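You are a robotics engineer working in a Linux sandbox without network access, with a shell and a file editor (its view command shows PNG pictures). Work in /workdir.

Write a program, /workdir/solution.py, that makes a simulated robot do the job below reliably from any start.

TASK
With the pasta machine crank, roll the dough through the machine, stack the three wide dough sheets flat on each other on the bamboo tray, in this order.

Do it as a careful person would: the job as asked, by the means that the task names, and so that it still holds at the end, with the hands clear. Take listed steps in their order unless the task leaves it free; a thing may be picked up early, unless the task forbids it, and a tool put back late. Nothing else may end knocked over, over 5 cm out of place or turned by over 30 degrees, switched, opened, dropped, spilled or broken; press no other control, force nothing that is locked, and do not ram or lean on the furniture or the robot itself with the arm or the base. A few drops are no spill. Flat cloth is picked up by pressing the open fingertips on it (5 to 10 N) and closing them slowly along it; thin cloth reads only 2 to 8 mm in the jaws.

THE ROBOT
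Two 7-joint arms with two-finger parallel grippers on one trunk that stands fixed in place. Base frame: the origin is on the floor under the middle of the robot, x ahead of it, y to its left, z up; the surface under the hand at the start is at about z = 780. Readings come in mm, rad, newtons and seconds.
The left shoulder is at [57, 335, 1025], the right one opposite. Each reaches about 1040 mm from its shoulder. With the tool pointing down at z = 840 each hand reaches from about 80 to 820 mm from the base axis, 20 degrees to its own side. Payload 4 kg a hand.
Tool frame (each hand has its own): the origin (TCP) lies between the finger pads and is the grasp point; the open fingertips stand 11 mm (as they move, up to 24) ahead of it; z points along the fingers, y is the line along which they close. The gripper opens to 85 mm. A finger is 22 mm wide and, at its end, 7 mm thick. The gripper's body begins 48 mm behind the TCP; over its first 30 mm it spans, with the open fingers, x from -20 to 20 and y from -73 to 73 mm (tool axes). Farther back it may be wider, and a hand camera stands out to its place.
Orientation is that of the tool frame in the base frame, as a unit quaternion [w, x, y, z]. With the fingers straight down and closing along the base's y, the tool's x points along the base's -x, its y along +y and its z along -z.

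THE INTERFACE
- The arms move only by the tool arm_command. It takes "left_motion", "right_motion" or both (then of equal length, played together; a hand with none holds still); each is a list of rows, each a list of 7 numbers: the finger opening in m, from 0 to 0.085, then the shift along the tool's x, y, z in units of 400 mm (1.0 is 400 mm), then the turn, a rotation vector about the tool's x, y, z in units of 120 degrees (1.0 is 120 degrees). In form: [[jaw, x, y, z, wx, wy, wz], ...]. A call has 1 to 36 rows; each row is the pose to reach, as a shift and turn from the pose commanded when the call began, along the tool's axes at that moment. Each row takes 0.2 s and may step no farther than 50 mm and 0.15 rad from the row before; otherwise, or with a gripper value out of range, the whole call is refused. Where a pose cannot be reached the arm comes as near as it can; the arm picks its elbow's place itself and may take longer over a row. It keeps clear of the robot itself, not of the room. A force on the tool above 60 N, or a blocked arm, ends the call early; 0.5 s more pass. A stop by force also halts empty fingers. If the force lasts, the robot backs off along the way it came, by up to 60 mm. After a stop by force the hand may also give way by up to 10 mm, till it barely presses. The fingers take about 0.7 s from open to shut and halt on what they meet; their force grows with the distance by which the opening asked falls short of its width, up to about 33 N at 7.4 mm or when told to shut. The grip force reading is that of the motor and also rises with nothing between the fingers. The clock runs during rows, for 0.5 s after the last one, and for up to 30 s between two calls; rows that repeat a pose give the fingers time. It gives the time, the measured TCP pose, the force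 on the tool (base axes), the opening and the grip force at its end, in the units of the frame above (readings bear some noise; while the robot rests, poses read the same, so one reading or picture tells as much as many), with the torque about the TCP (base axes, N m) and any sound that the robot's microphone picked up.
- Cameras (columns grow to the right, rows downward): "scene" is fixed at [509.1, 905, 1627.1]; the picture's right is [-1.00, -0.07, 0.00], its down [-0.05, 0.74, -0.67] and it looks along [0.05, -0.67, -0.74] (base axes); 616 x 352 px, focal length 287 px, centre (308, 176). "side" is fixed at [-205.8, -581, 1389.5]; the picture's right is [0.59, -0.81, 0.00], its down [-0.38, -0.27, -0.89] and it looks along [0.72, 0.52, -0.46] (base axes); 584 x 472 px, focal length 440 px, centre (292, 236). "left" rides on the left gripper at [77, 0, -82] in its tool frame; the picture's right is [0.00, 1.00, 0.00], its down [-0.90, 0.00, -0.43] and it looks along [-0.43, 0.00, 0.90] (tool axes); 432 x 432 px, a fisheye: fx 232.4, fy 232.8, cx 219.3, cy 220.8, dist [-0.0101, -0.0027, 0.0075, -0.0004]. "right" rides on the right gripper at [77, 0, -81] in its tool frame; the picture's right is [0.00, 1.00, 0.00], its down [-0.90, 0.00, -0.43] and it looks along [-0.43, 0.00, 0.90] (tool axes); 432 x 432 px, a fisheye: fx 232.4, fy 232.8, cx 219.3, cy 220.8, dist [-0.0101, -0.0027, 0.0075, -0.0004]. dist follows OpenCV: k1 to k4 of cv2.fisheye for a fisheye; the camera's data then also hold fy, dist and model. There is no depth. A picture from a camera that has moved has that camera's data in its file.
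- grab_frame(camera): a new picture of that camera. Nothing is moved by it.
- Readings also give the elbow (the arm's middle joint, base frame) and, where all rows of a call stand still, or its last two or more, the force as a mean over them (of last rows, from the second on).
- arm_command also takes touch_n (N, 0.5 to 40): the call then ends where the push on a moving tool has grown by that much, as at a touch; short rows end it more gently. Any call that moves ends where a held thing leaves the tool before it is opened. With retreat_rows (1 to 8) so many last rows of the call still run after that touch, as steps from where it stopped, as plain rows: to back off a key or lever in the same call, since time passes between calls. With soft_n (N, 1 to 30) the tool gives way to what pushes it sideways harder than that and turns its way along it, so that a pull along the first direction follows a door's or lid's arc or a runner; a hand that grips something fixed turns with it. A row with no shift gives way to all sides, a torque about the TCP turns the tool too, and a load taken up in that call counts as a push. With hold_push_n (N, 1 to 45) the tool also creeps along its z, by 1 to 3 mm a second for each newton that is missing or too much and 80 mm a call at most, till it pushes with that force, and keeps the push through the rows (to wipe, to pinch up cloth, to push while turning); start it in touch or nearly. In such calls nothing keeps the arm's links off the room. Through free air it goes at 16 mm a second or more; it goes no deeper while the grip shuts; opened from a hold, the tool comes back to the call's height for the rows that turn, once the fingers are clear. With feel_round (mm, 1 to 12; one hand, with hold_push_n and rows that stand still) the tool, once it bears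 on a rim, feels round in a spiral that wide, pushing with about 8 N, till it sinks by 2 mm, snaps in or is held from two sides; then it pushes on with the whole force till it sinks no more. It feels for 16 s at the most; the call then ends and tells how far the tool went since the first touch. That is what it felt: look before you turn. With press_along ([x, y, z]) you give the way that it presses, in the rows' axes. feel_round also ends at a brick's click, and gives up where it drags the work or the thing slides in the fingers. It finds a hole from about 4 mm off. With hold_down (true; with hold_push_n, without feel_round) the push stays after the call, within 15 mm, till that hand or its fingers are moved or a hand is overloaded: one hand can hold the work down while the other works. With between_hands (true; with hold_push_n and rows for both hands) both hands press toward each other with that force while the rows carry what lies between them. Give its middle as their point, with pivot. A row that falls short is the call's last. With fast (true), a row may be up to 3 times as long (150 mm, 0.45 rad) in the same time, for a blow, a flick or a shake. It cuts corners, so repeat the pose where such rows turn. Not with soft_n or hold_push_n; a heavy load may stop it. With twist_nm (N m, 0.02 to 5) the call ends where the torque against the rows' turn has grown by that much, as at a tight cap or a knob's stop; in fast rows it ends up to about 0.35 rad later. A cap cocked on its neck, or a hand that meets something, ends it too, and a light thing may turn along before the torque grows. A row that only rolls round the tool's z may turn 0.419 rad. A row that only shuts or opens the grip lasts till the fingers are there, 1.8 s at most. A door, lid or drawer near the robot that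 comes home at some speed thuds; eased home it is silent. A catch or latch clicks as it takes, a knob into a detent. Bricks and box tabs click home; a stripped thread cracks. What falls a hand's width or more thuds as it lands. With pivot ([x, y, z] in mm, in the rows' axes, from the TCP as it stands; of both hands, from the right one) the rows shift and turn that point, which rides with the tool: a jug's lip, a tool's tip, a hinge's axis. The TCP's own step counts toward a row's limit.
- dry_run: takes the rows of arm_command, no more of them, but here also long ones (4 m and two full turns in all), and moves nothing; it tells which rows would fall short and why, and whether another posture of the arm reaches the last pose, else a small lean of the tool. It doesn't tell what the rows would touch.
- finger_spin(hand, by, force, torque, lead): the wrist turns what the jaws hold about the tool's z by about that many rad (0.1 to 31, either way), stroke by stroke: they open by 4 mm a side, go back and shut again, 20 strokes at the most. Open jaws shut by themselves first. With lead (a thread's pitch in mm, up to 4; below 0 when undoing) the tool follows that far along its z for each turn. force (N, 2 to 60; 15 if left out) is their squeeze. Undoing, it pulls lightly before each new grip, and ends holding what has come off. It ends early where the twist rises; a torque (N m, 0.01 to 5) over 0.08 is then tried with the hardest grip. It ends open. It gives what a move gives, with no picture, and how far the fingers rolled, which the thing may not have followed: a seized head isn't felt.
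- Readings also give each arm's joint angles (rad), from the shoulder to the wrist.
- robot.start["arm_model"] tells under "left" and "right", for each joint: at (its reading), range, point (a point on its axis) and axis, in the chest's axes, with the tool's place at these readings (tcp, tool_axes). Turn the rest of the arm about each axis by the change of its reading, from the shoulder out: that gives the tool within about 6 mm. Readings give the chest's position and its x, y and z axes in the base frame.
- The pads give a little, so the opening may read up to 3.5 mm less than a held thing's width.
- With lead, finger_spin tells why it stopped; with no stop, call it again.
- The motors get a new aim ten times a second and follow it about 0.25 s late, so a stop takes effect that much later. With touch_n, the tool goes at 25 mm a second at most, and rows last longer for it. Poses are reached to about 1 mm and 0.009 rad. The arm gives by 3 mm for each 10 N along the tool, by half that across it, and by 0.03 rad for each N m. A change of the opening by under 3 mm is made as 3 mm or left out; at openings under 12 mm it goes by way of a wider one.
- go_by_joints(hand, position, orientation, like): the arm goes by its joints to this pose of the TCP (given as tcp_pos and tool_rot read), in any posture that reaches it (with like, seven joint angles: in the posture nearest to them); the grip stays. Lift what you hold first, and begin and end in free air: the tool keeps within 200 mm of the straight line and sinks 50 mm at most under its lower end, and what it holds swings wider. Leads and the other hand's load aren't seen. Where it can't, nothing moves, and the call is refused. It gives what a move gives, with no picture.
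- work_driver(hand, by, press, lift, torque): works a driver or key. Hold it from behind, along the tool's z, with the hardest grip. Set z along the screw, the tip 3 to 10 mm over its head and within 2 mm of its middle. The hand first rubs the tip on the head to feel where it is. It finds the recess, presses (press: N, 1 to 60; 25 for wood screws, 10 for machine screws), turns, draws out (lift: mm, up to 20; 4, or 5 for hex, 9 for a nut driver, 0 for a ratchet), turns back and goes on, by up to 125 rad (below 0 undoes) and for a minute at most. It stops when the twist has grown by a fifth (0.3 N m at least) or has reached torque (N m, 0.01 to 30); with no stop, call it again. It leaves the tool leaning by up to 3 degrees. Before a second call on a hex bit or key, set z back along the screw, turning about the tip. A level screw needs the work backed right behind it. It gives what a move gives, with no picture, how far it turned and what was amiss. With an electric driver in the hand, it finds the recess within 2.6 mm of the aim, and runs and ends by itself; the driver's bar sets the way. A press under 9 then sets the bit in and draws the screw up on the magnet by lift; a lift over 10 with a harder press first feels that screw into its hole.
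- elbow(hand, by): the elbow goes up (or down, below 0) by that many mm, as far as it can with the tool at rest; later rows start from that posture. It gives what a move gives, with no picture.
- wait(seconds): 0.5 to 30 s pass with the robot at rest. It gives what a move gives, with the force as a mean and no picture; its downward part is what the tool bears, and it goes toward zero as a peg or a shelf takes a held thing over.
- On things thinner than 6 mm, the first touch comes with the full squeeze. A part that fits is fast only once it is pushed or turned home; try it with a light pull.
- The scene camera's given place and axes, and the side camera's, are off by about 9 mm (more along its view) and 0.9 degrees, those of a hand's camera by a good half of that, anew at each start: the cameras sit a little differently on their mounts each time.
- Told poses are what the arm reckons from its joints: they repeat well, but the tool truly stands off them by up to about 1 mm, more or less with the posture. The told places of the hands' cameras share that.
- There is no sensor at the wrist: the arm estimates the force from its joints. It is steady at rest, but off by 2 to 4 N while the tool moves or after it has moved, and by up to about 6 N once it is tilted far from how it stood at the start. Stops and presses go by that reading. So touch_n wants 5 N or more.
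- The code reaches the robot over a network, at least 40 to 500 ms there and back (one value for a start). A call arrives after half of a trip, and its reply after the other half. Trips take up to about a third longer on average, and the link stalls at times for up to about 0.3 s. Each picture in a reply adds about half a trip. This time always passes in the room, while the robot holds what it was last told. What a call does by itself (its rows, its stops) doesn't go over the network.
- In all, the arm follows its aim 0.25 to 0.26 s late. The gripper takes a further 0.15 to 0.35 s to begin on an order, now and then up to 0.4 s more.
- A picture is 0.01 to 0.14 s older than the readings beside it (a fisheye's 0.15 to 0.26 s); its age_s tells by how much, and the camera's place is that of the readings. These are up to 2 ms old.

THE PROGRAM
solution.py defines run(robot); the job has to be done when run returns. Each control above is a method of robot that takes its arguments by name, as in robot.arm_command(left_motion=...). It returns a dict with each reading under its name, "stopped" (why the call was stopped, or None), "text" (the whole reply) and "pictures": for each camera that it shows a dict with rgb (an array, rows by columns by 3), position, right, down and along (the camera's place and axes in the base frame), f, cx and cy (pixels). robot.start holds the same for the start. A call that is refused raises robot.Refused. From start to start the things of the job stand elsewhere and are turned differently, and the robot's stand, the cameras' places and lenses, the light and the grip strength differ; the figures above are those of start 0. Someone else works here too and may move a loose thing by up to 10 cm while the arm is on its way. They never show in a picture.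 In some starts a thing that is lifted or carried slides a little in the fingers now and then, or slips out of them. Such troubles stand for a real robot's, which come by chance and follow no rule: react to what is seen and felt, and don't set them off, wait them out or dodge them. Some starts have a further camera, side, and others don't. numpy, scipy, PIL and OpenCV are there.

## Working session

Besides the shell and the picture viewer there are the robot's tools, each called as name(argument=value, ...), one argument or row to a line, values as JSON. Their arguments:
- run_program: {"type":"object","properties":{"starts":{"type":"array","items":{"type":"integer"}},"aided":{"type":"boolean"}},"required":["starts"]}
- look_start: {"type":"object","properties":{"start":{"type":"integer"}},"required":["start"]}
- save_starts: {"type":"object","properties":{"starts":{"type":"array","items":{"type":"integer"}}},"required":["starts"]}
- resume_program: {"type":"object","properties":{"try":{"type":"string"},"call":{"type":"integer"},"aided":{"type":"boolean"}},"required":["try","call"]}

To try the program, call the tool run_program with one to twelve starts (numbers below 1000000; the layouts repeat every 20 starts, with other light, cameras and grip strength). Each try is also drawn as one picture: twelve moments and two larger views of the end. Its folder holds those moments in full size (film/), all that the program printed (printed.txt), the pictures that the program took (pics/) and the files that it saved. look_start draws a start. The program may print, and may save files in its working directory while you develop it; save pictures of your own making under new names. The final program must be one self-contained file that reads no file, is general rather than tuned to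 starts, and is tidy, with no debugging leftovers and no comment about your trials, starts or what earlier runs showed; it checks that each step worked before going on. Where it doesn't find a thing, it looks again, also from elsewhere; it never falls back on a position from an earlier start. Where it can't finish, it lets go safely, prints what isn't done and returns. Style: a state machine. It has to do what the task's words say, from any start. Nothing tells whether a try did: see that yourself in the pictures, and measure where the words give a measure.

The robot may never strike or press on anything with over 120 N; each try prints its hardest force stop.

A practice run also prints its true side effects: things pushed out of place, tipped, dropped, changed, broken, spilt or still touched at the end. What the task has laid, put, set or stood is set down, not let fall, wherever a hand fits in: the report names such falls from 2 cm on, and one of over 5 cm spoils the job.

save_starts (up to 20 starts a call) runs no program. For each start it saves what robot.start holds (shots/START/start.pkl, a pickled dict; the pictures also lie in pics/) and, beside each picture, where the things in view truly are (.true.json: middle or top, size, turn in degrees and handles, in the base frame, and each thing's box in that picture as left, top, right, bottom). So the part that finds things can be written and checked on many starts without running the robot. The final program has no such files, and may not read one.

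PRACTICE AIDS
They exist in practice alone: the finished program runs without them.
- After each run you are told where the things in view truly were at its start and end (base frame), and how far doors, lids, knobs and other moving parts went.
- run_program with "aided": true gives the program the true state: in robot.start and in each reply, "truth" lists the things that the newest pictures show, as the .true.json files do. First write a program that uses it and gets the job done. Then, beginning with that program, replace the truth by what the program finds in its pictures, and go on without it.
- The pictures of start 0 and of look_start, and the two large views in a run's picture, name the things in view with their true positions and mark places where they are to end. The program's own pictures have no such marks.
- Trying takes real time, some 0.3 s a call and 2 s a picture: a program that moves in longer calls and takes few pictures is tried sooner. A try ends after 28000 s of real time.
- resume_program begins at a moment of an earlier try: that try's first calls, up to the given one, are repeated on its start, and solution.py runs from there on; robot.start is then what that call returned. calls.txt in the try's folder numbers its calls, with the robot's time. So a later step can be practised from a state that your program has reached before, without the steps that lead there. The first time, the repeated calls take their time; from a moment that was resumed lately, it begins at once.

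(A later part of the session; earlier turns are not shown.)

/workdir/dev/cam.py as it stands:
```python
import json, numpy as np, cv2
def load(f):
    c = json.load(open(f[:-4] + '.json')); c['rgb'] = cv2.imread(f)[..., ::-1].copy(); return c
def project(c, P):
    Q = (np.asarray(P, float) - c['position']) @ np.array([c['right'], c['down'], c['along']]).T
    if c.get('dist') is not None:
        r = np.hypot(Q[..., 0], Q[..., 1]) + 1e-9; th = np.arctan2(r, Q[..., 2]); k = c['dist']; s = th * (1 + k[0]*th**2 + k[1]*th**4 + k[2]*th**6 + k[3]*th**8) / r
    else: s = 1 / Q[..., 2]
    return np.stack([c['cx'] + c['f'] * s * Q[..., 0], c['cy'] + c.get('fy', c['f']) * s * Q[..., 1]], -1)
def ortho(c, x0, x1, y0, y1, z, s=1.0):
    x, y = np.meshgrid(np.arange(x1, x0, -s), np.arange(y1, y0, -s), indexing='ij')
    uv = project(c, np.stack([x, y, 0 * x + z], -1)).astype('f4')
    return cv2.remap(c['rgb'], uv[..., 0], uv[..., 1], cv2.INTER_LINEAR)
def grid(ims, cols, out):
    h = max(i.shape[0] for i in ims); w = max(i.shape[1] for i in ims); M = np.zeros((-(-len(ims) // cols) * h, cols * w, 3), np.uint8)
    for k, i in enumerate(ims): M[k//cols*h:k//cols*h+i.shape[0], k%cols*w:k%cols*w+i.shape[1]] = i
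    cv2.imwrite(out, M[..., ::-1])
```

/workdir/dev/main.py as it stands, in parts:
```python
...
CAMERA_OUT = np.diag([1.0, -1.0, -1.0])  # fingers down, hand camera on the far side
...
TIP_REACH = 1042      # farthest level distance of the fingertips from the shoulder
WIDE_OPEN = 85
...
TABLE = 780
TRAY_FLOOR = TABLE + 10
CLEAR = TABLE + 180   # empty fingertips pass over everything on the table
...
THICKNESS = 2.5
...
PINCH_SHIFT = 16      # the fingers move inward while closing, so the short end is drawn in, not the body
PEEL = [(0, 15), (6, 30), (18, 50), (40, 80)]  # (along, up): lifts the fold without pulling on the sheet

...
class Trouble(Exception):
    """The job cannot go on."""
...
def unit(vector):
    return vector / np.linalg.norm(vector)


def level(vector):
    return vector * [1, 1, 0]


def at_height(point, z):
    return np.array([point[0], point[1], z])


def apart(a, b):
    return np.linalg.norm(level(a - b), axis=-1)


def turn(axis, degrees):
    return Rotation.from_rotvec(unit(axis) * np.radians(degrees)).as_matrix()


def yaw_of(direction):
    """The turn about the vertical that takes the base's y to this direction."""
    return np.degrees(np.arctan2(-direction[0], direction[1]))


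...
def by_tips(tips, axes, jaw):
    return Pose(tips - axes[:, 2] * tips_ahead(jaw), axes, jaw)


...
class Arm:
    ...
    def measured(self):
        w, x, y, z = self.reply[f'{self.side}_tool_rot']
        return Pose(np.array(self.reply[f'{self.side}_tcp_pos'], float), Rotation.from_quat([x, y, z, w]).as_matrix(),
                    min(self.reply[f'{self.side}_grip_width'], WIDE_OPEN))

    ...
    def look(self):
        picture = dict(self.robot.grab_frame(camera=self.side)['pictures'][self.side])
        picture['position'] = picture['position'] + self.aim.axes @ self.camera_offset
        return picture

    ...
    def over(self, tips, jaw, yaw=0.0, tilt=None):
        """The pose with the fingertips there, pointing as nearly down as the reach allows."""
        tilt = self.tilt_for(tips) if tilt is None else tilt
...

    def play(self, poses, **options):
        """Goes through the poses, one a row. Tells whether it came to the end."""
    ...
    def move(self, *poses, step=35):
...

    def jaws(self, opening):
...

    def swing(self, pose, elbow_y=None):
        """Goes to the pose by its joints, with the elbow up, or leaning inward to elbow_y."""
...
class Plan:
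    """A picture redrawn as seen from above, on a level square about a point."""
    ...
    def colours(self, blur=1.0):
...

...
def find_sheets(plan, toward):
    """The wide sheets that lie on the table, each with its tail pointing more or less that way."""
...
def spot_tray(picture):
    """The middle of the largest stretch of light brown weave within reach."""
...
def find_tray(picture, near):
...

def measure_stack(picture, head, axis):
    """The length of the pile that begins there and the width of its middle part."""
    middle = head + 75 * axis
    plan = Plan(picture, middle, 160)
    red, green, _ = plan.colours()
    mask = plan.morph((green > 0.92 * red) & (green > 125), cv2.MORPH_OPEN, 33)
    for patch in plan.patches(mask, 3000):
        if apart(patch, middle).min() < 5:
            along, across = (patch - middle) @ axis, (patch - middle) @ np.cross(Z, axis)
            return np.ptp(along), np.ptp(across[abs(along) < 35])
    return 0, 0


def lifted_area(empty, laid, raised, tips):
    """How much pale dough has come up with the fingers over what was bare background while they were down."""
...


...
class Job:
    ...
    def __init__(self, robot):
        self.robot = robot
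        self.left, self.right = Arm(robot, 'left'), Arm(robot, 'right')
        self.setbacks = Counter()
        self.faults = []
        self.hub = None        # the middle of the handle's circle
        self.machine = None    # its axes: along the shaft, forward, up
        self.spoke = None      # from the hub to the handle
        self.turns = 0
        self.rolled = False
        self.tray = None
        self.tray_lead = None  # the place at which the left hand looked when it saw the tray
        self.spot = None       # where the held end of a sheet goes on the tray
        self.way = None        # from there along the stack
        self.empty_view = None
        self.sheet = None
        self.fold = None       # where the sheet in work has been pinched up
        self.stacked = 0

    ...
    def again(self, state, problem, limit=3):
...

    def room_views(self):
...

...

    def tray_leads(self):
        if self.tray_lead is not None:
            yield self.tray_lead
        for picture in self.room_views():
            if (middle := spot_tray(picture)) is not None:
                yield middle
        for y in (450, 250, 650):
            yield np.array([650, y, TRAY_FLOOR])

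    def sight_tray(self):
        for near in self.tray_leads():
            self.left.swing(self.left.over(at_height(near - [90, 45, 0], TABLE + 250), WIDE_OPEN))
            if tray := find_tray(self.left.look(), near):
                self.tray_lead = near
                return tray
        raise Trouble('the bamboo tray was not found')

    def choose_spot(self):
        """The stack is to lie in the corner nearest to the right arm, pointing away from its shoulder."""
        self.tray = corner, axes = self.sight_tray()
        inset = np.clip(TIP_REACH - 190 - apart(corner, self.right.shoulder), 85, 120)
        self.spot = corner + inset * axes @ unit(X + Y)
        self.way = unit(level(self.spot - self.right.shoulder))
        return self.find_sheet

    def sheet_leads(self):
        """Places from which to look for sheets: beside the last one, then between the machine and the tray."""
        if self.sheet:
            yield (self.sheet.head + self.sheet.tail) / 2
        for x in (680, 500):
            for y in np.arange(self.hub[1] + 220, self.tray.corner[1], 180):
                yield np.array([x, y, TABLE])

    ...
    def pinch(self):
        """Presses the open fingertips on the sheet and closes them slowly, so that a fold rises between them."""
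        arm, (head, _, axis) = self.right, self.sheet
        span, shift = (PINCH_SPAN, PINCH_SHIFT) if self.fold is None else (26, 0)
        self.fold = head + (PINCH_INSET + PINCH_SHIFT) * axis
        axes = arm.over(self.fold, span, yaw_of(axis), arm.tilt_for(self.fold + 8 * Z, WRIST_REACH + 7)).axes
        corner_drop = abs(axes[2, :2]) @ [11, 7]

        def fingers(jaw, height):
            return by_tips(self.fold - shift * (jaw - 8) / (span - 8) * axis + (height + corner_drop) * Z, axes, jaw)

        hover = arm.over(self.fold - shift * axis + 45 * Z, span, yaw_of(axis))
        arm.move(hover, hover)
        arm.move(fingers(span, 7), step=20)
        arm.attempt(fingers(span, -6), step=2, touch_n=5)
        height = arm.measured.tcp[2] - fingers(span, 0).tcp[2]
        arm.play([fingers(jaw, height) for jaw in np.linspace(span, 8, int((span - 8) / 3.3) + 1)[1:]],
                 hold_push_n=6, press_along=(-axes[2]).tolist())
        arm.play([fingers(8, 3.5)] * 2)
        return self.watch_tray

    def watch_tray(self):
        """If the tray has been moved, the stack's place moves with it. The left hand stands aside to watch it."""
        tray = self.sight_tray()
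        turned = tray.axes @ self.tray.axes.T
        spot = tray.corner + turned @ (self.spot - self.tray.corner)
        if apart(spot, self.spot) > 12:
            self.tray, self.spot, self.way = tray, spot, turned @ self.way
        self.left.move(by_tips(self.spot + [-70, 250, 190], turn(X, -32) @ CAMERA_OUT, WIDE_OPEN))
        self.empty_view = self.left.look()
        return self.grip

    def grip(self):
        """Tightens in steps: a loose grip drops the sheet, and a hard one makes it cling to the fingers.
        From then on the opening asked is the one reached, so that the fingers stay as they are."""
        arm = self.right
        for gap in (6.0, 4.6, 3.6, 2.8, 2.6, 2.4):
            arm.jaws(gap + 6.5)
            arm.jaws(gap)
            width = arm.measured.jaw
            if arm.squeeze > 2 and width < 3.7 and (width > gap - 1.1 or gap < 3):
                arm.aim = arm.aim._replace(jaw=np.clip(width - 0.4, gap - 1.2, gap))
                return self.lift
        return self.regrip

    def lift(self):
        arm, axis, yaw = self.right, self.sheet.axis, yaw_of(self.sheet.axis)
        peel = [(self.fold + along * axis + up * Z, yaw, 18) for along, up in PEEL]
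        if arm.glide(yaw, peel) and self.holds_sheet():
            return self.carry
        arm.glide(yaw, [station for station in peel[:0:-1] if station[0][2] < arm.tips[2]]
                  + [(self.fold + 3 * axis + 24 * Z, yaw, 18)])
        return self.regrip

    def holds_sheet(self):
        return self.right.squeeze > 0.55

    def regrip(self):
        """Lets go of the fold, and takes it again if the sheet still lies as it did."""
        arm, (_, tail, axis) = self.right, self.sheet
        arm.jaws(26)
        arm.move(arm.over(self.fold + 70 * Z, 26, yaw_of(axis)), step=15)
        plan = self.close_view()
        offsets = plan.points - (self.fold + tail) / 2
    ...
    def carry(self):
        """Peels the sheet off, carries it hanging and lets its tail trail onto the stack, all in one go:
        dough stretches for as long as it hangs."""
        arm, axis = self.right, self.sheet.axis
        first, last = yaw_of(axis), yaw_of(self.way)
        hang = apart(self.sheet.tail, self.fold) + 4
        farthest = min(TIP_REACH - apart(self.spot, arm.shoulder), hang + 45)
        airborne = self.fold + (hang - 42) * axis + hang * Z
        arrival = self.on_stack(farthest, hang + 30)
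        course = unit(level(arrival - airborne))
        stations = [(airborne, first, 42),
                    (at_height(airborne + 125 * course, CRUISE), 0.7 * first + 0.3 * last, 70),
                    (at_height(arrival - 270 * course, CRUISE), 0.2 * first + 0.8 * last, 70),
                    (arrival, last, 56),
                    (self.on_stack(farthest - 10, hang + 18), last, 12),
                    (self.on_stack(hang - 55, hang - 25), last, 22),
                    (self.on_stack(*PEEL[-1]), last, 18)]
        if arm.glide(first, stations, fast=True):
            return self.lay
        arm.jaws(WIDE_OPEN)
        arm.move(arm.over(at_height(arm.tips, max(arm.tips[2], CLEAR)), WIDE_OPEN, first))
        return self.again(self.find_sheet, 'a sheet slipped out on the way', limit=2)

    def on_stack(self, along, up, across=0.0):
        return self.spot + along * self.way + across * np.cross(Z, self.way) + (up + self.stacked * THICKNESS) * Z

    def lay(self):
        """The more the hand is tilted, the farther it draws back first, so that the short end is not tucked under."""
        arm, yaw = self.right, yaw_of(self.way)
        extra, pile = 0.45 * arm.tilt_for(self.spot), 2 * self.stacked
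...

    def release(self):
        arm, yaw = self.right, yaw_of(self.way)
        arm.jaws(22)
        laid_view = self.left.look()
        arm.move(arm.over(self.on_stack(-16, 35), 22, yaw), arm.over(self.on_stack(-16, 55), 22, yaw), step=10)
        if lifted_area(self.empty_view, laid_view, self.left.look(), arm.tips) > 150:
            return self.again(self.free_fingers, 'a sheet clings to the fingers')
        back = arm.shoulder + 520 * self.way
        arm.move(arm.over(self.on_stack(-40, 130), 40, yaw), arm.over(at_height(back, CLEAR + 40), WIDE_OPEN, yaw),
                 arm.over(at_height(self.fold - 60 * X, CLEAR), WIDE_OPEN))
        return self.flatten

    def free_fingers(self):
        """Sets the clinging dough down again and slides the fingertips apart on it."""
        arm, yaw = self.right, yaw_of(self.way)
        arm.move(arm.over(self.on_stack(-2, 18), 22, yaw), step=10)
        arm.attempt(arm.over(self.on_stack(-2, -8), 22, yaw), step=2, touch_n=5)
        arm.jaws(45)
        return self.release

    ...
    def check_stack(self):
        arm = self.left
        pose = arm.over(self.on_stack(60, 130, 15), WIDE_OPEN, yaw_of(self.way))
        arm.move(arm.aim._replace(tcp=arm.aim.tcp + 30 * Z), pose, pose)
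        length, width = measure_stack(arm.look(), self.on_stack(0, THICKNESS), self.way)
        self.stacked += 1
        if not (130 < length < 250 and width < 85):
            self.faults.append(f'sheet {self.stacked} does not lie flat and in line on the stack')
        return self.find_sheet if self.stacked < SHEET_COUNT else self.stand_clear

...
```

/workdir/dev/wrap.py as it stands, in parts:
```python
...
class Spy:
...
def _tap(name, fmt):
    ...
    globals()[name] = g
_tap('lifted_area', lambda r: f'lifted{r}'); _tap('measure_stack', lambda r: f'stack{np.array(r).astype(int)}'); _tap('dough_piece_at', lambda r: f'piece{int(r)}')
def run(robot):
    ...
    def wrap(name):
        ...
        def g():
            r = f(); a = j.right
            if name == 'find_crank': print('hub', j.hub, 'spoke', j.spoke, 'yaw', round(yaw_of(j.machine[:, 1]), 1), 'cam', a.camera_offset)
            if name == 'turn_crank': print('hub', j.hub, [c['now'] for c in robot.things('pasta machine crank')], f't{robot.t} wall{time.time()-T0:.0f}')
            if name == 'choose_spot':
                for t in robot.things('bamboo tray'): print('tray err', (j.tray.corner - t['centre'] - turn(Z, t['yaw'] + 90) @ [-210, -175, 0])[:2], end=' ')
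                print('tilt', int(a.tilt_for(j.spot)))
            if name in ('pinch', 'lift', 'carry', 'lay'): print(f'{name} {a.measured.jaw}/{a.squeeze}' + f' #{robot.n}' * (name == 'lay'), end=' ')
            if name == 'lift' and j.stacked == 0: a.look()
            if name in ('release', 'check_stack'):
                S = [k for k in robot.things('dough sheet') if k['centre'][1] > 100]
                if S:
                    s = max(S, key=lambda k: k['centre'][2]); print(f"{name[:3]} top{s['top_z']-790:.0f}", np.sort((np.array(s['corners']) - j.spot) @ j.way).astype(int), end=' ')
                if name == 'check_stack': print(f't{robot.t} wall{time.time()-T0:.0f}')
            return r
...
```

```bash
cd /workdir
cat > dev/ed.py <<'E'
import re
class Src:
    def __init__(s,f='dev/main.py'): s.f=f; s.s=open(f).read()
    def rep(s,a,b):
        assert a in s.s,a
        s.s=s.s.replace(a,b)
    def method(s,name,new):
        m=re.search(r'    def %s\(self.*?(?=\n    def |\n    @|\n    # [A-Z]\w+\n|\n\ndef |\n\n# -|\n\nclass )'%name,s.s,re.S); assert m,name
        s.s=s.s[:m.start()]+new.strip('\n')+('\n' if new.strip() else '')+s.s[m.end()+(0 if new.strip() else 1):]
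    def func(s,name,new):
        m=re.search(r'^def %s\(.*?\n\n\n'%name,s.s,re.S|re.M); assert m,name
        s.s=s.s[:m.start()]+(new.strip('\n')+'\n\n\n' if new.strip() else '')+s.s[m.end():]
    def save(s): open(s.f,'w').write(s.s)
E
grep -c "def sight_tray" dev/main.py; cat > /tmp/t5.py <<'E'
import sys,glob,json; sys.path.insert(0,'dev')
from cam import load, grid
from main import *
np.set_printoptions(precision=0,suppress=True)
S={60:(603,389),63:(591,438),66:(483,419),69:(547,451),78:(586,306)}
for s,c in S.items():
    c=np.array([*c,794.]); way=unit(level(c-[60,-330,0])); print(s,end=' ')
    for f in sorted(glob.glob(f'runs/026_start{s}/pics/*_left.png'))[4:]:
        p=load(f); kind='C' if p['position'][2]<1030 else 'T' if p['along'][2]<-.85 and p['position'][2]>1100 else None
        if not kind: continue
        plan=Plan(p,c,240); plan.rgb[plan.colours(2)[1]<110]=0
        print(kind,[(int((k.head-c)@way),int((k.tail-c)@way),int((k.head-c)@np.cross(Z,way)),int(yaw_of(k.axis)-yaw_of(way))) for k in find_sheets(plan,way)],end=' ')
    print()
E
python3 /tmp/t5.py
```

```text
1
60 C [(-82, 127, 2, 0)] T [(-83, 128, 1, 0)] C [(-84, 53, 9, -8)] T [(-86, 128, 2, 0)] C [(-180, -86, 9, -50)] 
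63 C [(-86, 104, 0, 0)] T [(-85, 105, -2, 0)] C [(-90, 120, 0, 12)] T [] C [] 
66 C [(-85, 126, 8, 0)] T [(-88, 124, 7, 0)] C [(-85, 125, 10, 0)] T [(-89, 123, 8, 0)] C [(-85, 125, 12, 0)] 
69 C [(-75, 107, -1, 0)] T [(-74, 110, -3, 1)] C [(-82, 107, 0, 0)] T [(-81, 110, -1, 0)] C [(-84, 108, 0, 0)] 
78 C [(-92, 37, 0, 3)] T [(-92, 128, 1, 1)] C [(-54, 130, 0, 2)] T [(-93, 133, 2, 0)] T [(-95, 135, 2, 0)] C [] 
```

```bash
cd /workdir && python3 - <<'E'
import sys; sys.path.insert(0,'dev')
from ed import Src
s=Src()
s.rep("""PEEL = [""","""STAGGER = 13          # each fold lies this much farther along the stack, so that the folds don't pile up
PEEL = [""")
s.rep("def measure_stack(",'''def unchanged(before, after, centre):
    """Whether the fine pattern about a point is the same in two pictures."""
    plans = [Plan(picture, centre, 90) for picture in (before, after)]
    return np.corrcoef([(plan.colours(1.5)[0] - plan.colours(5)[0]).ravel() for plan in plans])[0, 1] > 0.5


def find_stack(picture, near, toward):
    plan = Plan(picture, near, 240)
    plan.rgb[plan.colours(2)[1] < 110] = 0
    return min(find_sheets(plan, toward), key=lambda stack: apart(stack.head, near), default=None)


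def measure_stack(''')
s.method('tray_leads','''
    def tray_leads(self):
        for picture in self.room_views():
            if (middle := spot_tray(picture)) is not None:
                yield middle
        for y in (450, 250, 650):
            yield np.array([650, y, TRAY_FLOOR])
''')
s.method('sight_tray','''
    def sight_tray(self):
        for near in self.tray_leads():
            self.left.swing(self.left.over(at_height(near - [90, 45, 0], TABLE + 250), WIDE_OPEN))
            self.tray_view = self.left.look()
            if tray := find_tray(self.tray_view, near):
                return tray
        raise Trouble('the bamboo tray was not found')
''')
s.rep("""        self.way = unit(level(self.spot - self.right.shoulder))
        return self.find_sheet
""","""        self.way = unit(level(self.spot - self.right.shoulder))
        if self.stacked:
            stack = find_stack(self.tray_view, self.spot, self.way)
            if stack is None:
                raise Trouble('the stack was not found again on the tray')
            self.spot, self.way = at_height(stack.head + 28 * stack.axis, TRAY_FLOOR), stack.axis
        if apart(self.spot, self.right.shoulder) > TIP_REACH - 100:
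            raise Trouble('the tray is too far away to lay a sheet flat on it')
        return self.find_sheet
""")
s.method('watch_tray','''
    def watch_tray(self):
        """Makes sure that nobody has moved the tray. Then the left hand stands aside and watches the stack."""
        if not unchanged(self.tray_view, self.left.look(), self.on_stack(70, 0)):
            self.choose_spot()
        pose = by_tips(self.spot + [-70, 250, 190], turn(X, -32) @ CAMERA_OUT, WIDE_OPEN)
        self.left.move(pose, pose)
        self.tray_view = self.left.look()
        return self.grip
''')
s.method('grip','''
    def grip(self):
        """Tightens no more than it must, as a hard grip makes the dough cling to the fingers. From then on it
        asks for just under the opening reached, so that the fingers stay as they are."""
        arm = self.right
        for gap in (5.8, 5.0, 4.5, 4.2, 3.9):
            arm.jaws(gap + 6.5)
            arm.jaws(gap)
            if 1.7 < arm.squeeze < 12 and arm.measured.jaw < 5.3:
                arm.aim = arm.aim._replace(jaw=max(arm.measured.jaw - 0.6, 2.4))
                return self.lift
        return self.regrip
''')
s.method('holds_sheet','''
    def holds_sheet(self):
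        """The force on so soft a thing is close to the reading's noise, so a low reading is taken again."""
        for _ in range(3):
            if self.right.squeeze > 0.35:
                return True
            self.right.play([self.right.aim])
        return False
''')
s.method('on_stack','''
    def on_stack(self, along, up, across=0.0):
        """A place reckoned from where the fold of the sheet in work is to lie."""
        return (self.spot + (along + self.stacked * STAGGER) * self.way + across * np.cross(Z, self.way)
                + (up + self.stacked * THICKNESS) * Z)
''')
s.rep("min(TIP_REACH - apart(self.spot, arm.shoulder), hang + 45)","min(TIP_REACH - apart(self.on_stack(0, 0), arm.shoulder), hang + 45)")
s.method('release','''
    def release(self):
        """Opens and rises in stages, while the left hand's camera checks that no dough comes along."""
        arm, yaw = self.right, yaw_of(self.way)
        arm.jaws(22)
        laid_view = self.left.look()
        for stage in ([(-16, 35), (-16, 55)], [(-5, 95)]):
            arm.move(*(arm.over(self.on_stack(along, up), 22, yaw) for along, up in stage), step=10)
            if lifted_area(self.tray_view, laid_view, self.left.look(), arm.tips) < 50:
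                return self.withdraw
        return self.again(self.free_fingers, 'a sheet clings to the fingers')

    def withdraw(self):
        arm, yaw = self.right, yaw_of(self.way)
        back = arm.shoulder + 520 * self.way
        arm.move(arm.over(self.on_stack(-40, 130), 40, yaw), arm.over(at_height(back, CLEAR + 40), WIDE_OPEN, yaw),
                 arm.over(at_height(self.fold - 60 * X, CLEAR), WIDE_OPEN))
        return self.flatten
''')
s.rep("""        length, width = measure_stack(arm.look(), self.on_stack(0, THICKNESS), self.way)
""","""        self.tray_view = arm.look()
        length, width = measure_stack(self.tray_view, self.on_stack(0, THICKNESS), self.way)
""")
s.rep("        self.tray_lead = None  # the place at which the left hand looked when it saw the tray\n","        self.tray_view = None  # the left hand's latest picture of the tray\n")
s.rep("        self.empty_view = None\n","")
s.save()
w=Src('dev/wrap.py')
w.rep("            if name == 'lift' and j.stacked == 0: a.look()\n","")
w.rep("_tap('lifted_area'","_tap('unchanged', lambda r: 'same' if r else 'MOVED'); _tap('lifted_area'")
w.save()
E
cat > /tmp/t6.py <<'E'
import sys,glob,json; sys.path.insert(0,'dev')
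from cam import load, grid
from main import *
def cc(before, after, centre):
    plans = [Plan(picture, centre, 90) for picture in (before, after)]
    return round(np.corrcoef([(plan.colours(1.5)[0] - plan.colours(5)[0]).ravel() for plan in plans])[0, 1],2)
S={60:(603,389),63:(591,438),66:(483,419),69:(547,451),78:(586,306)}
for s,c in S.items():
    c=np.array([*c,790.]); L=[load(f) for f in sorted(glob.glob(f'runs/026_start{s}/pics/*_left.png'))]
    out=[cc(L[1],L[2],c)]
    for p in (L[2],L[6]):
        worst=0
        for dx in range(-100,101,20):
            for dy in range(-100,101,20):
                if dx or dy: worst=max(worst,cc(p,dict(p,position=np.array(p['position'])+[dx,dy,0]),c))
        out.append(worst)
    print(s,[float(o) for o in out])
E
python3 /tmp/t6.py; cat dev/main.py dev/wrap.py > solution.py; python3 -c "import solution"; grep -n "empty_view\|tray_lead\b" dev/main.py
```

```text
60 [0.99, 0.48, 0.23]
63 [0.99, 0.51, 0.22]
66 [0.99, 0.65, 0.31]
69 [0.99, 0.43, 0.2]
78 [0.99, 0.5, 0.25]
```

```bash
cd /workdir && sed -i 's/\[0, 1\] > 0.5$/[0, 1] > 0.75/' dev/main.py && cat dev/main.py dev/wrap.py > solution.py && grep -n "0\.75" dev/main.py
```

```text
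389:    return np.corrcoef([(plan.colours(1.5)[0] - plan.colours(5)[0]).ravel() for plan in plans])[0, 1] > 0.75
```

run_program(
  starts=[61,62,64,65,67,68,70,71],
  aided=true,
)

```text
start 61: the program ran to its end; ended at 193 s after 102 calls; force stops 0; side effects: none; picture: runs/029_start61/film.png
truly, at the start (base frame, mm): pasta machine crank middle [503.0, -495.0, 871.0], turned to -0.0 degrees (shut 0.0, open 360.0); flattened dough piece middle [532.0, -547.0, 901.0]; dough sheet middle [804.0, -276.0, 782.0]; dough sheet middle [740.0, -286.0, 782.0]; dough sheet middle [676.0, -285.0, 782.0]; bamboo tray middle [636.0, 440.0, 796.0], turned -83.0 degrees; purple spatula middle [522.0, -296.0, 784.0], turned -151.0 degrees; dough lump middle [616.0, 74.0, 827.0]; floury dough bowl middle [608.0, 58.0, 827.0], turned -90.0 degrees; plain roller middle [566.0, -548.0, 880.0], turned to -0.0 degrees (shut 0.0, open 360.0); thickness dial middle [668.0, -536.0, 880.0], turned to 45.0 degrees (shut 0.0, open 270.0); left wide noodle roller middle [563.0, -600.0, 887.0], turned to 0.0 degrees (shut 0.0, open 360.0); right wide noodle roller middle [562.0, -617.0, 887.0], turned to 0.0 degrees (shut 0.0, open 360.0); left fine noodle roller middle [561.0, -635.0, 887.0], turned to 0.0 degrees (shut 0.0, open 360.0); dough ball middle [797.0, 105.0, 797.0]
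truly, at the end (base frame, mm): pasta machine crank middle [503.0, -504.0, 899.0], turned to 439.9 degrees (shut 0.0, open 360.0); flattened dough piece middle [541.0, -461.0, 788.0]; dough sheet middle [804.0, -276.0, 782.0]; dough sheet middle [740.0, -286.0, 782.0]; dough sheet middle [676.0, -285.0, 782.0]; bamboo tray middle [636.0, 440.0, 796.0], turned -83.0 degrees; purple spatula middle [522.0, -296.0, 784.0], turned -151.0 degrees; dough lump middle [616.0, 74.0, 827.0]; floury dough bowl middle [608.0, 58.0, 827.0], turned -90.0 degrees; plain roller middle [566.0, -548.0, 880.0], turned to 439.9 degrees (shut 0.0, open 360.0); dough ball middle [797.0, 105.0, 797.0]
truly, parts that move: pasta machine crank turns from 0 (shut) to 360 (open) degrees: -0 at the start, -0 to 439.9 on the way, 439.9 at the end; plain roller turns from 0 (shut) to 360 (open) degrees: -0 at the start, -0 to 439.9 on the way, 439.9 at the end; thickness dial turns from 0 (shut) to 270 (open) degrees: 45 at the start, 44.9 to 45 on the way, 44.9 at the end; left wide noodle roller turns from 0 (shut) to 360 (open) degrees: 0 at the start, 0 to 0 on the way, 0 at the end; right wide noodle roller turns from 0 (shut) to 360 (open) degrees: 0 at the start, 0 to 0 on the way, 0 at the end; left fine noodle roller turns from 0 (shut) to 360 (open) degrees: 0 at the start, 0 to 0 on the way, 0 at the end; right fine noodle roller turns from 0 (shut) to 360 (open) degrees: 0 at the start, 0 to 0 on the way, 0 at the end

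start 62: the program ran to its end; ended at 296 s after 129 calls; force stops 0; side effects: none; picture: runs/029_start62/film.png
truly, at the start (base frame, mm): pasta machine crank middle [503.0, -495.0, 871.0], turned to -0.0 degrees (shut 0.0, open 360.0); flattened dough piece middle [532.0, -547.0, 901.0]; dough sheet middle [804.0, -276.0, 782.0]; dough sheet middle [740.0, -286.0, 782.0]; dough sheet middle [676.0, -285.0, 782.0]; bamboo tray middle [645.0, 463.0, 796.0], turned -94.0 degrees; dough lump middle [616.0, 74.0, 827.0]; floury dough bowl middle [608.0, 58.0, 827.0], turned -90.0 degrees; purple spatula middle [522.0, -296.0, 784.0], turned -151.0 degrees; plain roller middle [566.0, -548.0, 880.0], turned to -0.0 degrees (shut 0.0, open 360.0); rested dough strip middle [762.0, 314.0, 791.0], its own corners [[681.0, 337.0, 791.0], [678.0, 309.0, 791.0], [843.0, 291.0, 790.0], [846.0, 320.0, 791.0]], 100% lying open; dough ball middle [797.0, 105.0, 797.0]; left wide noodle roller middle [563.0, -600.0, 887.0], turned to 0.0 degrees (shut 0.0, open 360.0); thickness dial middle [668.0, -536.0, 880.0], turned to 45.0 degrees (shut 0.0, open 270.0); dough ball middle [811.0, 57.0, 797.0]; right wide noodle roller middle [562.0, -617.0, 887.0], turned to 0.0 degrees (shut 0.0, open 360.0)
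truly, at the end (base frame, mm): pasta machine crank middle [503.0, -495.0, 871.0], turned to 720.6 degrees (shut 0.0, open 360.0); flattened dough piece middle [541.0, -461.0, 789.0]; dough sheet middle [804.0, -276.0, 782.0]; dough sheet middle [740.0, -286.0, 782.0]; dough sheet middle [533.0, 435.0, 792.0]; bamboo tray middle [645.0, 463.0, 796.0], turned -94.0 degrees; thickness dial middle [668.0, -536.0, 880.0], turned to 45.0 degrees (shut 0.0, open 270.0); pepper packet middle [813.0, -526.0, 820.0]; dried celery packet middle [771.0, -532.0, 807.0]; baking powder lid middle [750.0, -585.0, 884.0], turned 100.0 degrees; margarine lid middle [865.0, -563.0, 866.0], turned -65.0 degrees; purple spatula middle [522.0, -296.0, 784.0], turned -151.0 degrees; dough ball middle [864.0, -93.0, 795.0]; baking powder tub middle [750.0, -585.0, 835.0], turned 100.0 degrees; margarine tub middle [865.0, -563.0, 826.0], turned -65.0 degrees; blue plastic basin middle [814.0, -586.0, 829.0], turned -90.0 degrees
truly, parts that move: pasta machine crank turns from 0 (shut) to 360 (open) degrees: -0 at the start, -0 to 720.6 on the way, 720.6 at the end; plain roller turns from 0 (shut) to 360 (open) degrees: -0 at the start, -0 to 720.6 on the way, 720.6 at the end; left wide noodle roller turns from 0 (shut) to 360 (open) degrees: 0 at the start, 0 to 0 on the way, 0 at the end; thickness dial turns from 0 (shut) to 270 (open) degrees: 45 at the start, 44.9 to 45 on the way, 45 at the end; right wide noodle roller turns from 0 (shut) to 360 (open) degrees: 0 at the start, 0 to 0 on the way, 0 at the end; left fine noodle roller turns from 0 (shut) to 360 (open) degrees: 0 at the start, 0 to 0 on the way, 0 at the end; right fine noodle roller turns from 0 (shut) to 360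 (open) degrees: 0 at the start, 0 to 0 on the way, 0 at the end

start 64: the program ran to its end; ended at 339 s after 158 calls; force stops 0; side effects: none; picture: runs/029_start64/film.png
truly, at the start (base frame, mm): pasta machine crank middle [503.0, -495.0, 871.0], turned to -0.0 degrees (shut 0.0, open 360.0); flattened dough piece middle [532.0, -547.0, 901.0]; dough sheet middle [804.0, -276.0, 782.0]; dough sheet middle [740.0, -286.0, 782.0]; dough sheet middle [676.0, -285.0, 782.0]; bamboo tray middle [722.0, 445.0, 796.0], turned -85.0 degrees; dough lump middle [616.0, 74.0, 827.0]; floury dough bowl middle [608.0, 58.0, 827.0], turned -90.0 degrees; dough ball middle [797.0, 105.0, 797.0]; purple spatula middle [522.0, -296.0, 784.0], turned -151.0 degrees; dough ball middle [811.0, 57.0, 797.0]; dough ball middle [853.0, 111.0, 796.0]; dough ball middle [859.0, 54.0, 795.0]; plain roller middle [566.0, -548.0, 880.0], turned to -0.0 degrees (shut 0.0, open 360.0); dough ball middle [867.0, 9.0, 797.0]; dough ball middle [899.0, 113.0, 796.0]
truly, at the end (base frame, mm): pasta machine crank middle [503.0, -495.0, 872.0], turned to 722.0 degrees (shut 0.0, open 360.0); flattened dough piece middle [541.0, -461.0, 789.0]; dough sheet middle [618.0, 402.0, 798.0]; dough sheet middle [613.0, 389.0, 795.0]; dough sheet middle [613.0, 390.0, 792.0]; bamboo tray middle [721.0, 445.0, 796.0], turned -85.0 degrees; thickness dial middle [668.0, -536.0, 880.0], turned to 45.0 degrees (shut 0.0, open 270.0); pepper packet middle [813.0, -526.0, 820.0]; purple spatula middle [522.0, -296.0, 784.0], turned -151.0 degrees; baking powder lid middle [750.0, -585.0, 884.0], turned 100.0 degrees; margarine lid middle [865.0, -563.0, 866.0], turned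 -65.0 degrees; dough ball middle [864.0, -93.0, 795.0]; baking powder tub middle [750.0, -585.0, 835.0], turned 100.0 degrees; plain roller middle [566.0, -548.0, 880.0], turned to 722.0 degrees (shut 0.0, open 360.0); margarine tub middle [865.0, -563.0, 826.0], turned -65.0 degrees; blue plastic basin middle [814.0, -586.0, 829.0], turned -90.0 degrees
truly, parts that move: pasta machine crank turns from 0 (shut) to 360 (open) degrees: -0 at the start, -0 to 722.2 on the way, 722 at the end; plain roller turns from 0 (shut) to 360 (open) degrees: -0 at the start, -0 to 722.2 on the way, 722 at the end; left wide noodle roller turns from 0 (shut) to 360 (open) degrees: 0 at the start, 0 to 0 on the way, 0 at the end; right wide noodle roller turns from 0 (shut) to 360 (open) degrees: 0 at the start, 0 to 0 on the way, 0 at the end; right fine noodle roller turns from 0 (shut) to 360 (open) degrees: 0 at the start, 0 to 0 on the way, 0 at the end; thickness dial turns from 0 (shut) to 270 (open) degrees: 45 at the start, 44.9 to 45 on the way, 45 at the end; left fine noodle roller turns from 0 (shut) to 360 (open) degrees: 0 at the start, 0 to 0 on the way, 0 at the end

start 65: the program ran to its end; ended at 143 s after 85 calls; force stops 0; side effects: none; picture: runs/029_start65/film.png
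truly, at the start (base frame, mm): pasta machine crank middle [503.0, -595.0, 871.0], turned to -0.0 degrees (shut 0.0, open 360.0); flattened dough piece middle [532.0, -647.0, 901.0]; dough sheet middle [804.0, -376.0, 782.0]; dough sheet middle [740.0, -386.0, 782.0]; dough sheet middle [676.0, -385.0, 782.0]; bamboo tray middle [678.0, 338.0, 796.0], turned -87.0 degrees; floury dough bowl middle [608.0, -42.0, 827.0], turned -90.0 degrees; dough lump middle [616.0, -26.0, 827.0]; purple spatula middle [522.0, -396.0, 784.0], turned -151.0 degrees; plain roller middle [566.0, -648.0, 880.0], turned to -0.0 degrees (shut 0.0, open 360.0)
truly, at the end (base frame, mm): pasta machine crank middle [503.0, -595.0, 871.0], turned to -0.0 degrees (shut 0.0, open 360.0); flattened dough piece middle [532.0, -647.0, 901.0]; dough sheet middle [804.0, -376.0, 782.0]; dough sheet middle [740.0, -386.0, 782.0]; dough sheet middle [676.0, -385.0, 782.0]; bamboo tray middle [678.0, 338.0, 796.0], turned -87.0 degrees; plain roller middle [566.0, -648.0, 880.0], turned to -0.0 degrees (shut 0.0, open 360.0); floury dough bowl middle [608.0, -42.0, 827.0], turned -90.0 degrees; dough lump middle [616.0, -26.0, 827.0]; purple spatula middle [522.0, -396.0, 784.0], turned -151.0 degrees; left wide noodle roller middle [563.0, -700.0, 887.0], turned to 0.0 degrees (shut 0.0, open 360.0); right wide noodle roller middle [562.0, -717.0, 887.0], turned to 0.0 degrees (shut 0.0, open 360.0); thickness dial middle [668.0, -636.0, 880.0], turned to 45.0 degrees (shut 0.0, open 270.0)
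truly, parts that move: pasta machine crank turns from 0 (shut) to 360 (open) degrees: -0 at the start, -0 to -0 on the way, -0 at the end; plain roller turns from 0 (shut) to 360 (open) degrees: -0 at the start, -0 to -0 on the way, -0 at the end; right wide noodle roller turns from 0 (shut) to 360 (open) degrees: 0 at the start, 0 to 0 on the way, 0 at the end; left fine noodle roller turns from 0 (shut) to 360 (open) degrees: 0 at the start, 0 to 0 on the way, 0 at the end; right fine noodle roller turns from 0 (shut) to 360 (open) degrees: 0 at the start, 0 to 0 on the way, 0 at the end; thickness dial turns from 0 (shut) to 270 (open) degrees: 45 at the start, 45 to 45 on the way, 45 at the end; left wide noodle roller turns from 0 (shut) to 360 (open) degrees: 0 at the start, 0 to 0 on the way, 0 at the end

start 67: the program ran to its end; ended at 355 s after 160 calls; force stops 0; side effects: none; picture: runs/029_start67/film.png
truly, at the start (base frame, mm): pasta machine crank middle [503.0, -445.0, 871.0], turned to -0.0 degrees (shut 0.0, open 360.0); flattened dough piece middle [532.0, -497.0, 901.0]; dough sheet middle [804.0, -226.0, 782.0]; dough sheet middle [740.0, -236.0, 782.0]; dough sheet middle [676.0, -235.0, 782.0]; bamboo tray middle [678.0, 508.0, 796.0], turned -87.0 degrees; floury dough bowl middle [608.0, 108.0, 827.0], turned -90.0 degrees; dough lump middle [616.0, 124.0, 827.0]; purple spatula middle [522.0, -246.0, 784.0], turned -151.0 degrees; plain roller middle [566.0, -498.0, 880.0], turned to -0.0 degrees (shut 0.0, open 360.0); thickness dial middle [668.0, -486.0, 880.0], turned to 45.0 degrees (shut 0.0, open 270.0); right wide noodle roller middle [562.0, -567.0, 887.0], turned to 0.0 degrees (shut 0.0,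 open 360.0); left fine noodle roller middle [561.0, -585.0, 887.0], turned to 0.0 degrees (shut 0.0, open 360.0)
truly, at the end (base frame, mm): pasta machine crank middle [503.0, -444.0, 873.0], turned to 725.1 degrees (shut 0.0, open 360.0); flattened dough piece middle [541.0, -412.0, 789.0]; dough sheet middle [569.0, 441.0, 798.0]; dough sheet middle [563.0, 431.0, 795.0]; dough sheet middle [562.0, 431.0, 792.0]; bamboo tray middle [678.0, 508.0, 796.0], turned -87.0 degrees; thickness dial middle [668.0, -486.0, 880.0], turned to 45.0 degrees (shut 0.0, open 270.0); pepper packet middle [813.0, -476.0, 820.0]; purple spatula middle [522.0, -246.0, 784.0], turned -151.0 degrees; baking powder lid middle [750.0, -535.0, 884.0], turned 100.0 degrees; margarine lid middle [865.0, -513.0, 866.0], turned -65.0 degrees; baking powder tub middle [750.0, -535.0, 835.0], turned 100.0 degrees; dough ball middle [864.0, -43.0, 795.0]; plain roller middle [566.0, -498.0, 880.0], turned to 725.1 degrees (shut 0.0, open 360.0); margarine tub middle [865.0, -513.0, 826.0], turned -65.0 degrees; blue plastic basin middle [814.0, -536.0, 829.0], turned -90.0 degrees
truly, parts that move: pasta machine crank turns from 0 (shut) to 360 (open) degrees: -0 at the start, -0 to 725.1 on the way, 725.1 at the end; plain roller turns from 0 (shut) to 360 (open) degrees: -0 at the start, -0 to 725.1 on the way, 725.1 at the end; thickness dial turns from 0 (shut) to 270 (open) degrees: 45 at the start, 44.9 to 45 on the way, 45 at the end; right wide noodle roller turns from 0 (shut) to 360 (open) degrees: 0 at the start, 0 to 0 on the way, 0 at the end; left fine noodle roller turns from 0 (shut) to 360 (open) degrees: 0 at the start, 0 to 0 on the way, 0 at the end; right fine noodle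 roller turns from 0 (shut) to 360 (open) degrees: 0 at the start, 0 to 0 on the way, 0 at the end; left wide noodle roller turns from 0 (shut) to 360 (open) degrees: 0 at the start, 0 to 0 on the way, 0 at the end

start 68: the program ran to its end; ended at 397 s after 202 calls; force stops 0; side effects: none; picture: runs/029_start68/film.png
truly, at the start (base frame, mm): pasta machine crank middle [503.0, -445.0, 871.0], turned to -0.0 degrees (shut 0.0, open 360.0); flattened dough piece middle [532.0, -497.0, 901.0]; dough sheet middle [804.0, -226.0, 782.0]; dough sheet middle [740.0, -236.0, 782.0]; dough sheet middle [676.0, -235.0, 782.0]; bamboo tray middle [708.0, 492.0, 796.0], turned -85.0 degrees; purple spatula middle [522.0, -246.0, 784.0], turned -151.0 degrees; plain roller middle [566.0, -498.0, 880.0], turned to -0.0 degrees (shut 0.0, open 360.0); dough lump middle [616.0, 124.0, 827.0]; floury dough bowl middle [608.0, 108.0, 827.0], turned -90.0 degrees; thickness dial middle [668.0, -486.0, 880.0], turned to 45.0 degrees (shut 0.0, open 270.0); left wide noodle roller middle [563.0, -550.0, 887.0], turned to 0.0 degrees (shut 0.0, open 360.0); right wide noodle roller middle [562.0, -567.0, 887.0], turned to 0.0 degrees (shut 0.0, open 360.0); left fine noodle roller middle [561.0, -585.0, 887.0], turned to 0.0 degrees (shut 0.0, open 360.0); right fine noodle roller middle [560.0, -602.0, 887.0], turned to 0.0 degrees (shut 0.0, open 360.0); baking powder lid middle [750.0, -535.0, 884.0], turned 100.0 degrees
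truly, at the end (base frame, mm): pasta machine crank middle [503.0, -446.0, 870.0], turned to 715.2 degrees (shut 0.0, open 360.0); flattened dough piece middle [541.0, -411.0, 789.0]; dough sheet middle [620.0, 425.0, 799.0]; dough sheet middle [590.0, 415.0, 795.0]; dough sheet middle [594.0, 418.0, 792.0]; bamboo tray middle [708.0, 492.0, 796.0], turned -85.0 degrees; thickness dial middle [668.0, -486.0, 880.0], turned to 45.0 degrees (shut 0.0, open 270.0); pepper packet middle [813.0, -476.0, 820.0]; dried celery packet middle [771.0, -482.0, 807.0]; purple spatula middle [522.0, -246.0, 784.0], turned -151.0 degrees; baking powder lid middle [750.0, -535.0, 884.0], turned 100.0 degrees; margarine lid middle [865.0, -513.0, 866.0], turned -65.0 degrees; dough ball middle [864.0, -43.0, 795.0]; baking powder tub middle [750.0, -535.0, 835.0], turned 100.0 degrees; plain roller middle [566.0, -498.0, 880.0], turned to 715.2 degrees (shut 0.0, open 360.0); margarine tub middle [865.0, -513.0, 826.0], turned -65.0 degrees
truly, parts that move: pasta machine crank turns from 0 (shut) to 360 (open) degrees: -0 at the start, -0 to 715.2 on the way, 715.2 at the end; plain roller turns from 0 (shut) to 360 (open) degrees: -0 at the start, -0 to 715.2 on the way, 715.2 at the end; thickness dial turns from 0 (shut) to 270 (open) degrees: 45 at the start, 44.9 to 45 on the way, 45 at the end; left wide noodle roller turns from 0 (shut) to 360 (open) degrees: 0 at the start, 0 to 0 on the way, 0 at the end; right wide noodle roller turns from 0 (shut) to 360 (open) degrees: 0 at the start, 0 to 0 on the way, 0 at the end; left fine noodle roller turns from 0 (shut) to 360 (open) degrees: 0 at the start, 0 to 0 on the way, 0 at the end; right fine noodle roller turns from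 0 (shut) to 360 (open) degrees: 0 at the start, 0 to 0 on the way, 0 at the end

start 70: the program ran to its end; ended at 384 s after 196 calls; force stops 0; side effects: dough sheet is still touched; picture: runs/029_start70/film.png
truly, at the start (base frame, mm): pasta machine crank middle [503.0, -445.0, 871.0], turned to -0.0 degrees (shut 0.0, open 360.0); flattened dough piece middle [532.0, -497.0, 901.0]; dough sheet middle [804.0, -226.0, 782.0]; dough sheet middle [740.0, -236.0, 782.0]; dough sheet middle [676.0, -235.0, 782.0]; bamboo tray middle [733.0, 463.0, 796.0], turned -90.0 degrees; purple spatula middle [522.0, -246.0, 784.0], turned -151.0 degrees; plain roller middle [566.0, -498.0, 880.0], turned to -0.0 degrees (shut 0.0, open 360.0); thickness dial middle [668.0, -486.0, 880.0], turned to 45.0 degrees (shut 0.0, open 270.0); floury dough bowl middle [608.0, 108.0, 827.0], turned -90.0 degrees; left wide noodle roller middle [563.0, -550.0, 887.0], turned to 0.0 degrees (shut 0.0, open 360.0); dough lump middle [616.0, 124.0, 827.0]; right wide noodle roller middle [562.0, -567.0, 887.0], turned to 0.0 degrees (shut 0.0, open 360.0); left fine noodle roller middle [561.0, -585.0, 887.0], turned to 0.0 degrees (shut 0.0, open 360.0); right fine noodle roller middle [560.0, -602.0, 887.0], turned to 0.0 degrees (shut 0.0, open 360.0); baking powder lid middle [750.0, -535.0, 884.0], turned 100.0 degrees
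truly, at the end (base frame, mm): pasta machine crank middle [503.0, -445.0, 872.0], turned to 721.1 degrees (shut 0.0, open 360.0); flattened dough piece middle [541.0, -412.0, 789.0]; dough sheet middle [734.0, -339.0, 826.0]; dough sheet middle [603.0, 395.0, 795.0]; dough sheet middle [602.0, 396.0, 792.0]; bamboo tray middle [733.0, 463.0, 796.0], turned -90.0 degrees; thickness dial middle [668.0, -486.0, 880.0], turned to 45.0 degrees (shut 0.0, open 270.0); pepper packet middle [813.0, -476.0, 820.0]; dried celery packet middle [771.0, -482.0, 807.0]; purple spatula middle [522.0, -246.0, 784.0], turned -152.0 degrees; baking powder lid middle [750.0, -535.0, 884.0], turned 100.0 degrees; margarine lid middle [865.0, -513.0, 866.0], turned -65.0 degrees; dough ball middle [864.0, -43.0, 795.0]; baking powder tub middle [750.0, -535.0, 835.0], turned 100.0 degrees; plain roller middle [566.0, -498.0, 880.0], turned to 721.1 degrees (shut 0.0, open 360.0); margarine tub middle [865.0, -513.0, 826.0], turned -65.0 degrees
truly, parts that move: pasta machine crank turns from 0 (shut) to 360 (open) degrees: -0 at the start, -0 to 721.2 on the way, 721.1 at the end; plain roller turns from 0 (shut) to 360 (open) degrees: -0 at the start, -0 to 721.2 on the way, 721.1 at the end; thickness dial turns from 0 (shut) to 270 (open) degrees: 45 at the start, 44.9 to 45 on the way, 45 at the end; left wide noodle roller turns from 0 (shut) to 360 (open) degrees: 0 at the start, 0 to 0 on the way, 0 at the end; right wide noodle roller turns from 0 (shut) to 360 (open) degrees: 0 at the start, 0 to 0 on the way, 0 at the end; left fine noodle roller turns from 0 (shut) to 360 (open) degrees: 0 at the start, 0 to 0 on the way, 0 at the end; right fine noodle roller turns from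 0 (shut) to 360 (open) degrees: 0 at the start, 0 to 0 on the way, 0 at the end

start 71: the program ran to its end; ended at 343 s after 162 calls; force stops 0; side effects: none; picture: runs/029_start71/film.png
truly, at the start (base frame, mm): pasta machine crank middle [503.0, -495.0, 871.0], turned to -0.0 degrees (shut 0.0, open 360.0); flattened dough piece middle [532.0, -547.0, 901.0]; dough sheet middle [804.0, -276.0, 782.0]; dough sheet middle [740.0, -285.0, 782.0]; dough sheet middle [676.0, -285.0, 782.0]; bamboo tray middle [712.0, 429.0, 796.0], turned -86.0 degrees; dough lump middle [616.0, 74.0, 827.0]; floury dough bowl middle [608.0, 58.0, 827.0], turned -90.0 degrees; purple spatula middle [522.0, -296.0, 784.0], turned -151.0 degrees; dough ball middle [797.0, 105.0, 797.0]; dough ball middle [811.0, 57.0, 797.0]; dough ball middle [853.0, 111.0, 796.0]; dough ball middle [859.0, 55.0, 795.0]; rested dough strip middle [846.0, 296.0, 791.0], its own corners [[763.0, 309.0, 791.0], [764.0, 280.0, 791.0], [930.0, 284.0, 790.0], [929.0, 313.0, 791.0]], 100% lying open; dough ball middle [867.0, 9.0, 797.0]; dough ball middle [899.0, 114.0, 796.0]
truly, at the end (base frame, mm): pasta machine crank middle [503.0, -495.0, 871.0], turned to 718.3 degrees (shut 0.0, open 360.0); flattened dough piece middle [541.0, -461.0, 788.0]; dough sheet middle [622.0, 398.0, 798.0]; dough sheet middle [617.0, 375.0, 795.0]; dough sheet middle [616.0, 380.0, 792.0]; bamboo tray middle [712.0, 429.0, 796.0], turned -86.0 degrees; thickness dial middle [668.0, -536.0, 880.0], turned to 45.0 degrees (shut 0.0, open 270.0); pepper packet middle [813.0, -526.0, 820.0]; dried celery packet middle [771.0, -532.0, 807.0]; purple spatula middle [522.0, -296.0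, 784.0], turned -151.0 degrees; baking powder lid middle [750.0, -585.0, 884.0], turned 100.0 degrees; margarine lid middle [865.0, -562.0, 866.0], turned -65.0 degrees; dough ball middle [864.0, -93.0, 795.0]; baking powder tub middle [750.0, -585.0, 835.0], turned 100.0 degrees; plain roller middle [566.0, -548.0, 880.0], turned to 718.3 degrees (shut 0.0, open 360.0); margarine tub middle [865.0, -562.0, 826.0], turned -65.0 degrees
truly, parts that move: pasta machine crank turns from 0 (shut) to 360 (open) degrees: -0 at the start, -0 to 718.3 on the way, 718.3 at the end; plain roller turns from 0 (shut) to 360 (open) degrees: -0 at the start, -0 to 718.3 on the way, 718.3 at the end; right wide noodle roller turns from 0 (shut) to 360 (open) degrees: 0 at the start, 0 to 0 on the way, 0 at the end; left fine noodle roller turns from 0 (shut) to 360 (open) degrees: 0 at the start, 0 to 0 on the way, 0 at the end; right fine noodle roller turns from 0 (shut) to 360 (open) degrees: 0 at the start, 0 to 0 on the way, 0 at the end; thickness dial turns from 0 (shut) to 270 (open) degrees: 45 at the start, 44.9 to 45 on the way, 45 at the end; left wide noodle roller turns from 0 (shut) to 360 (open) degrees: 0 at the start, 0 to 0 on the way, 0 at the end
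```

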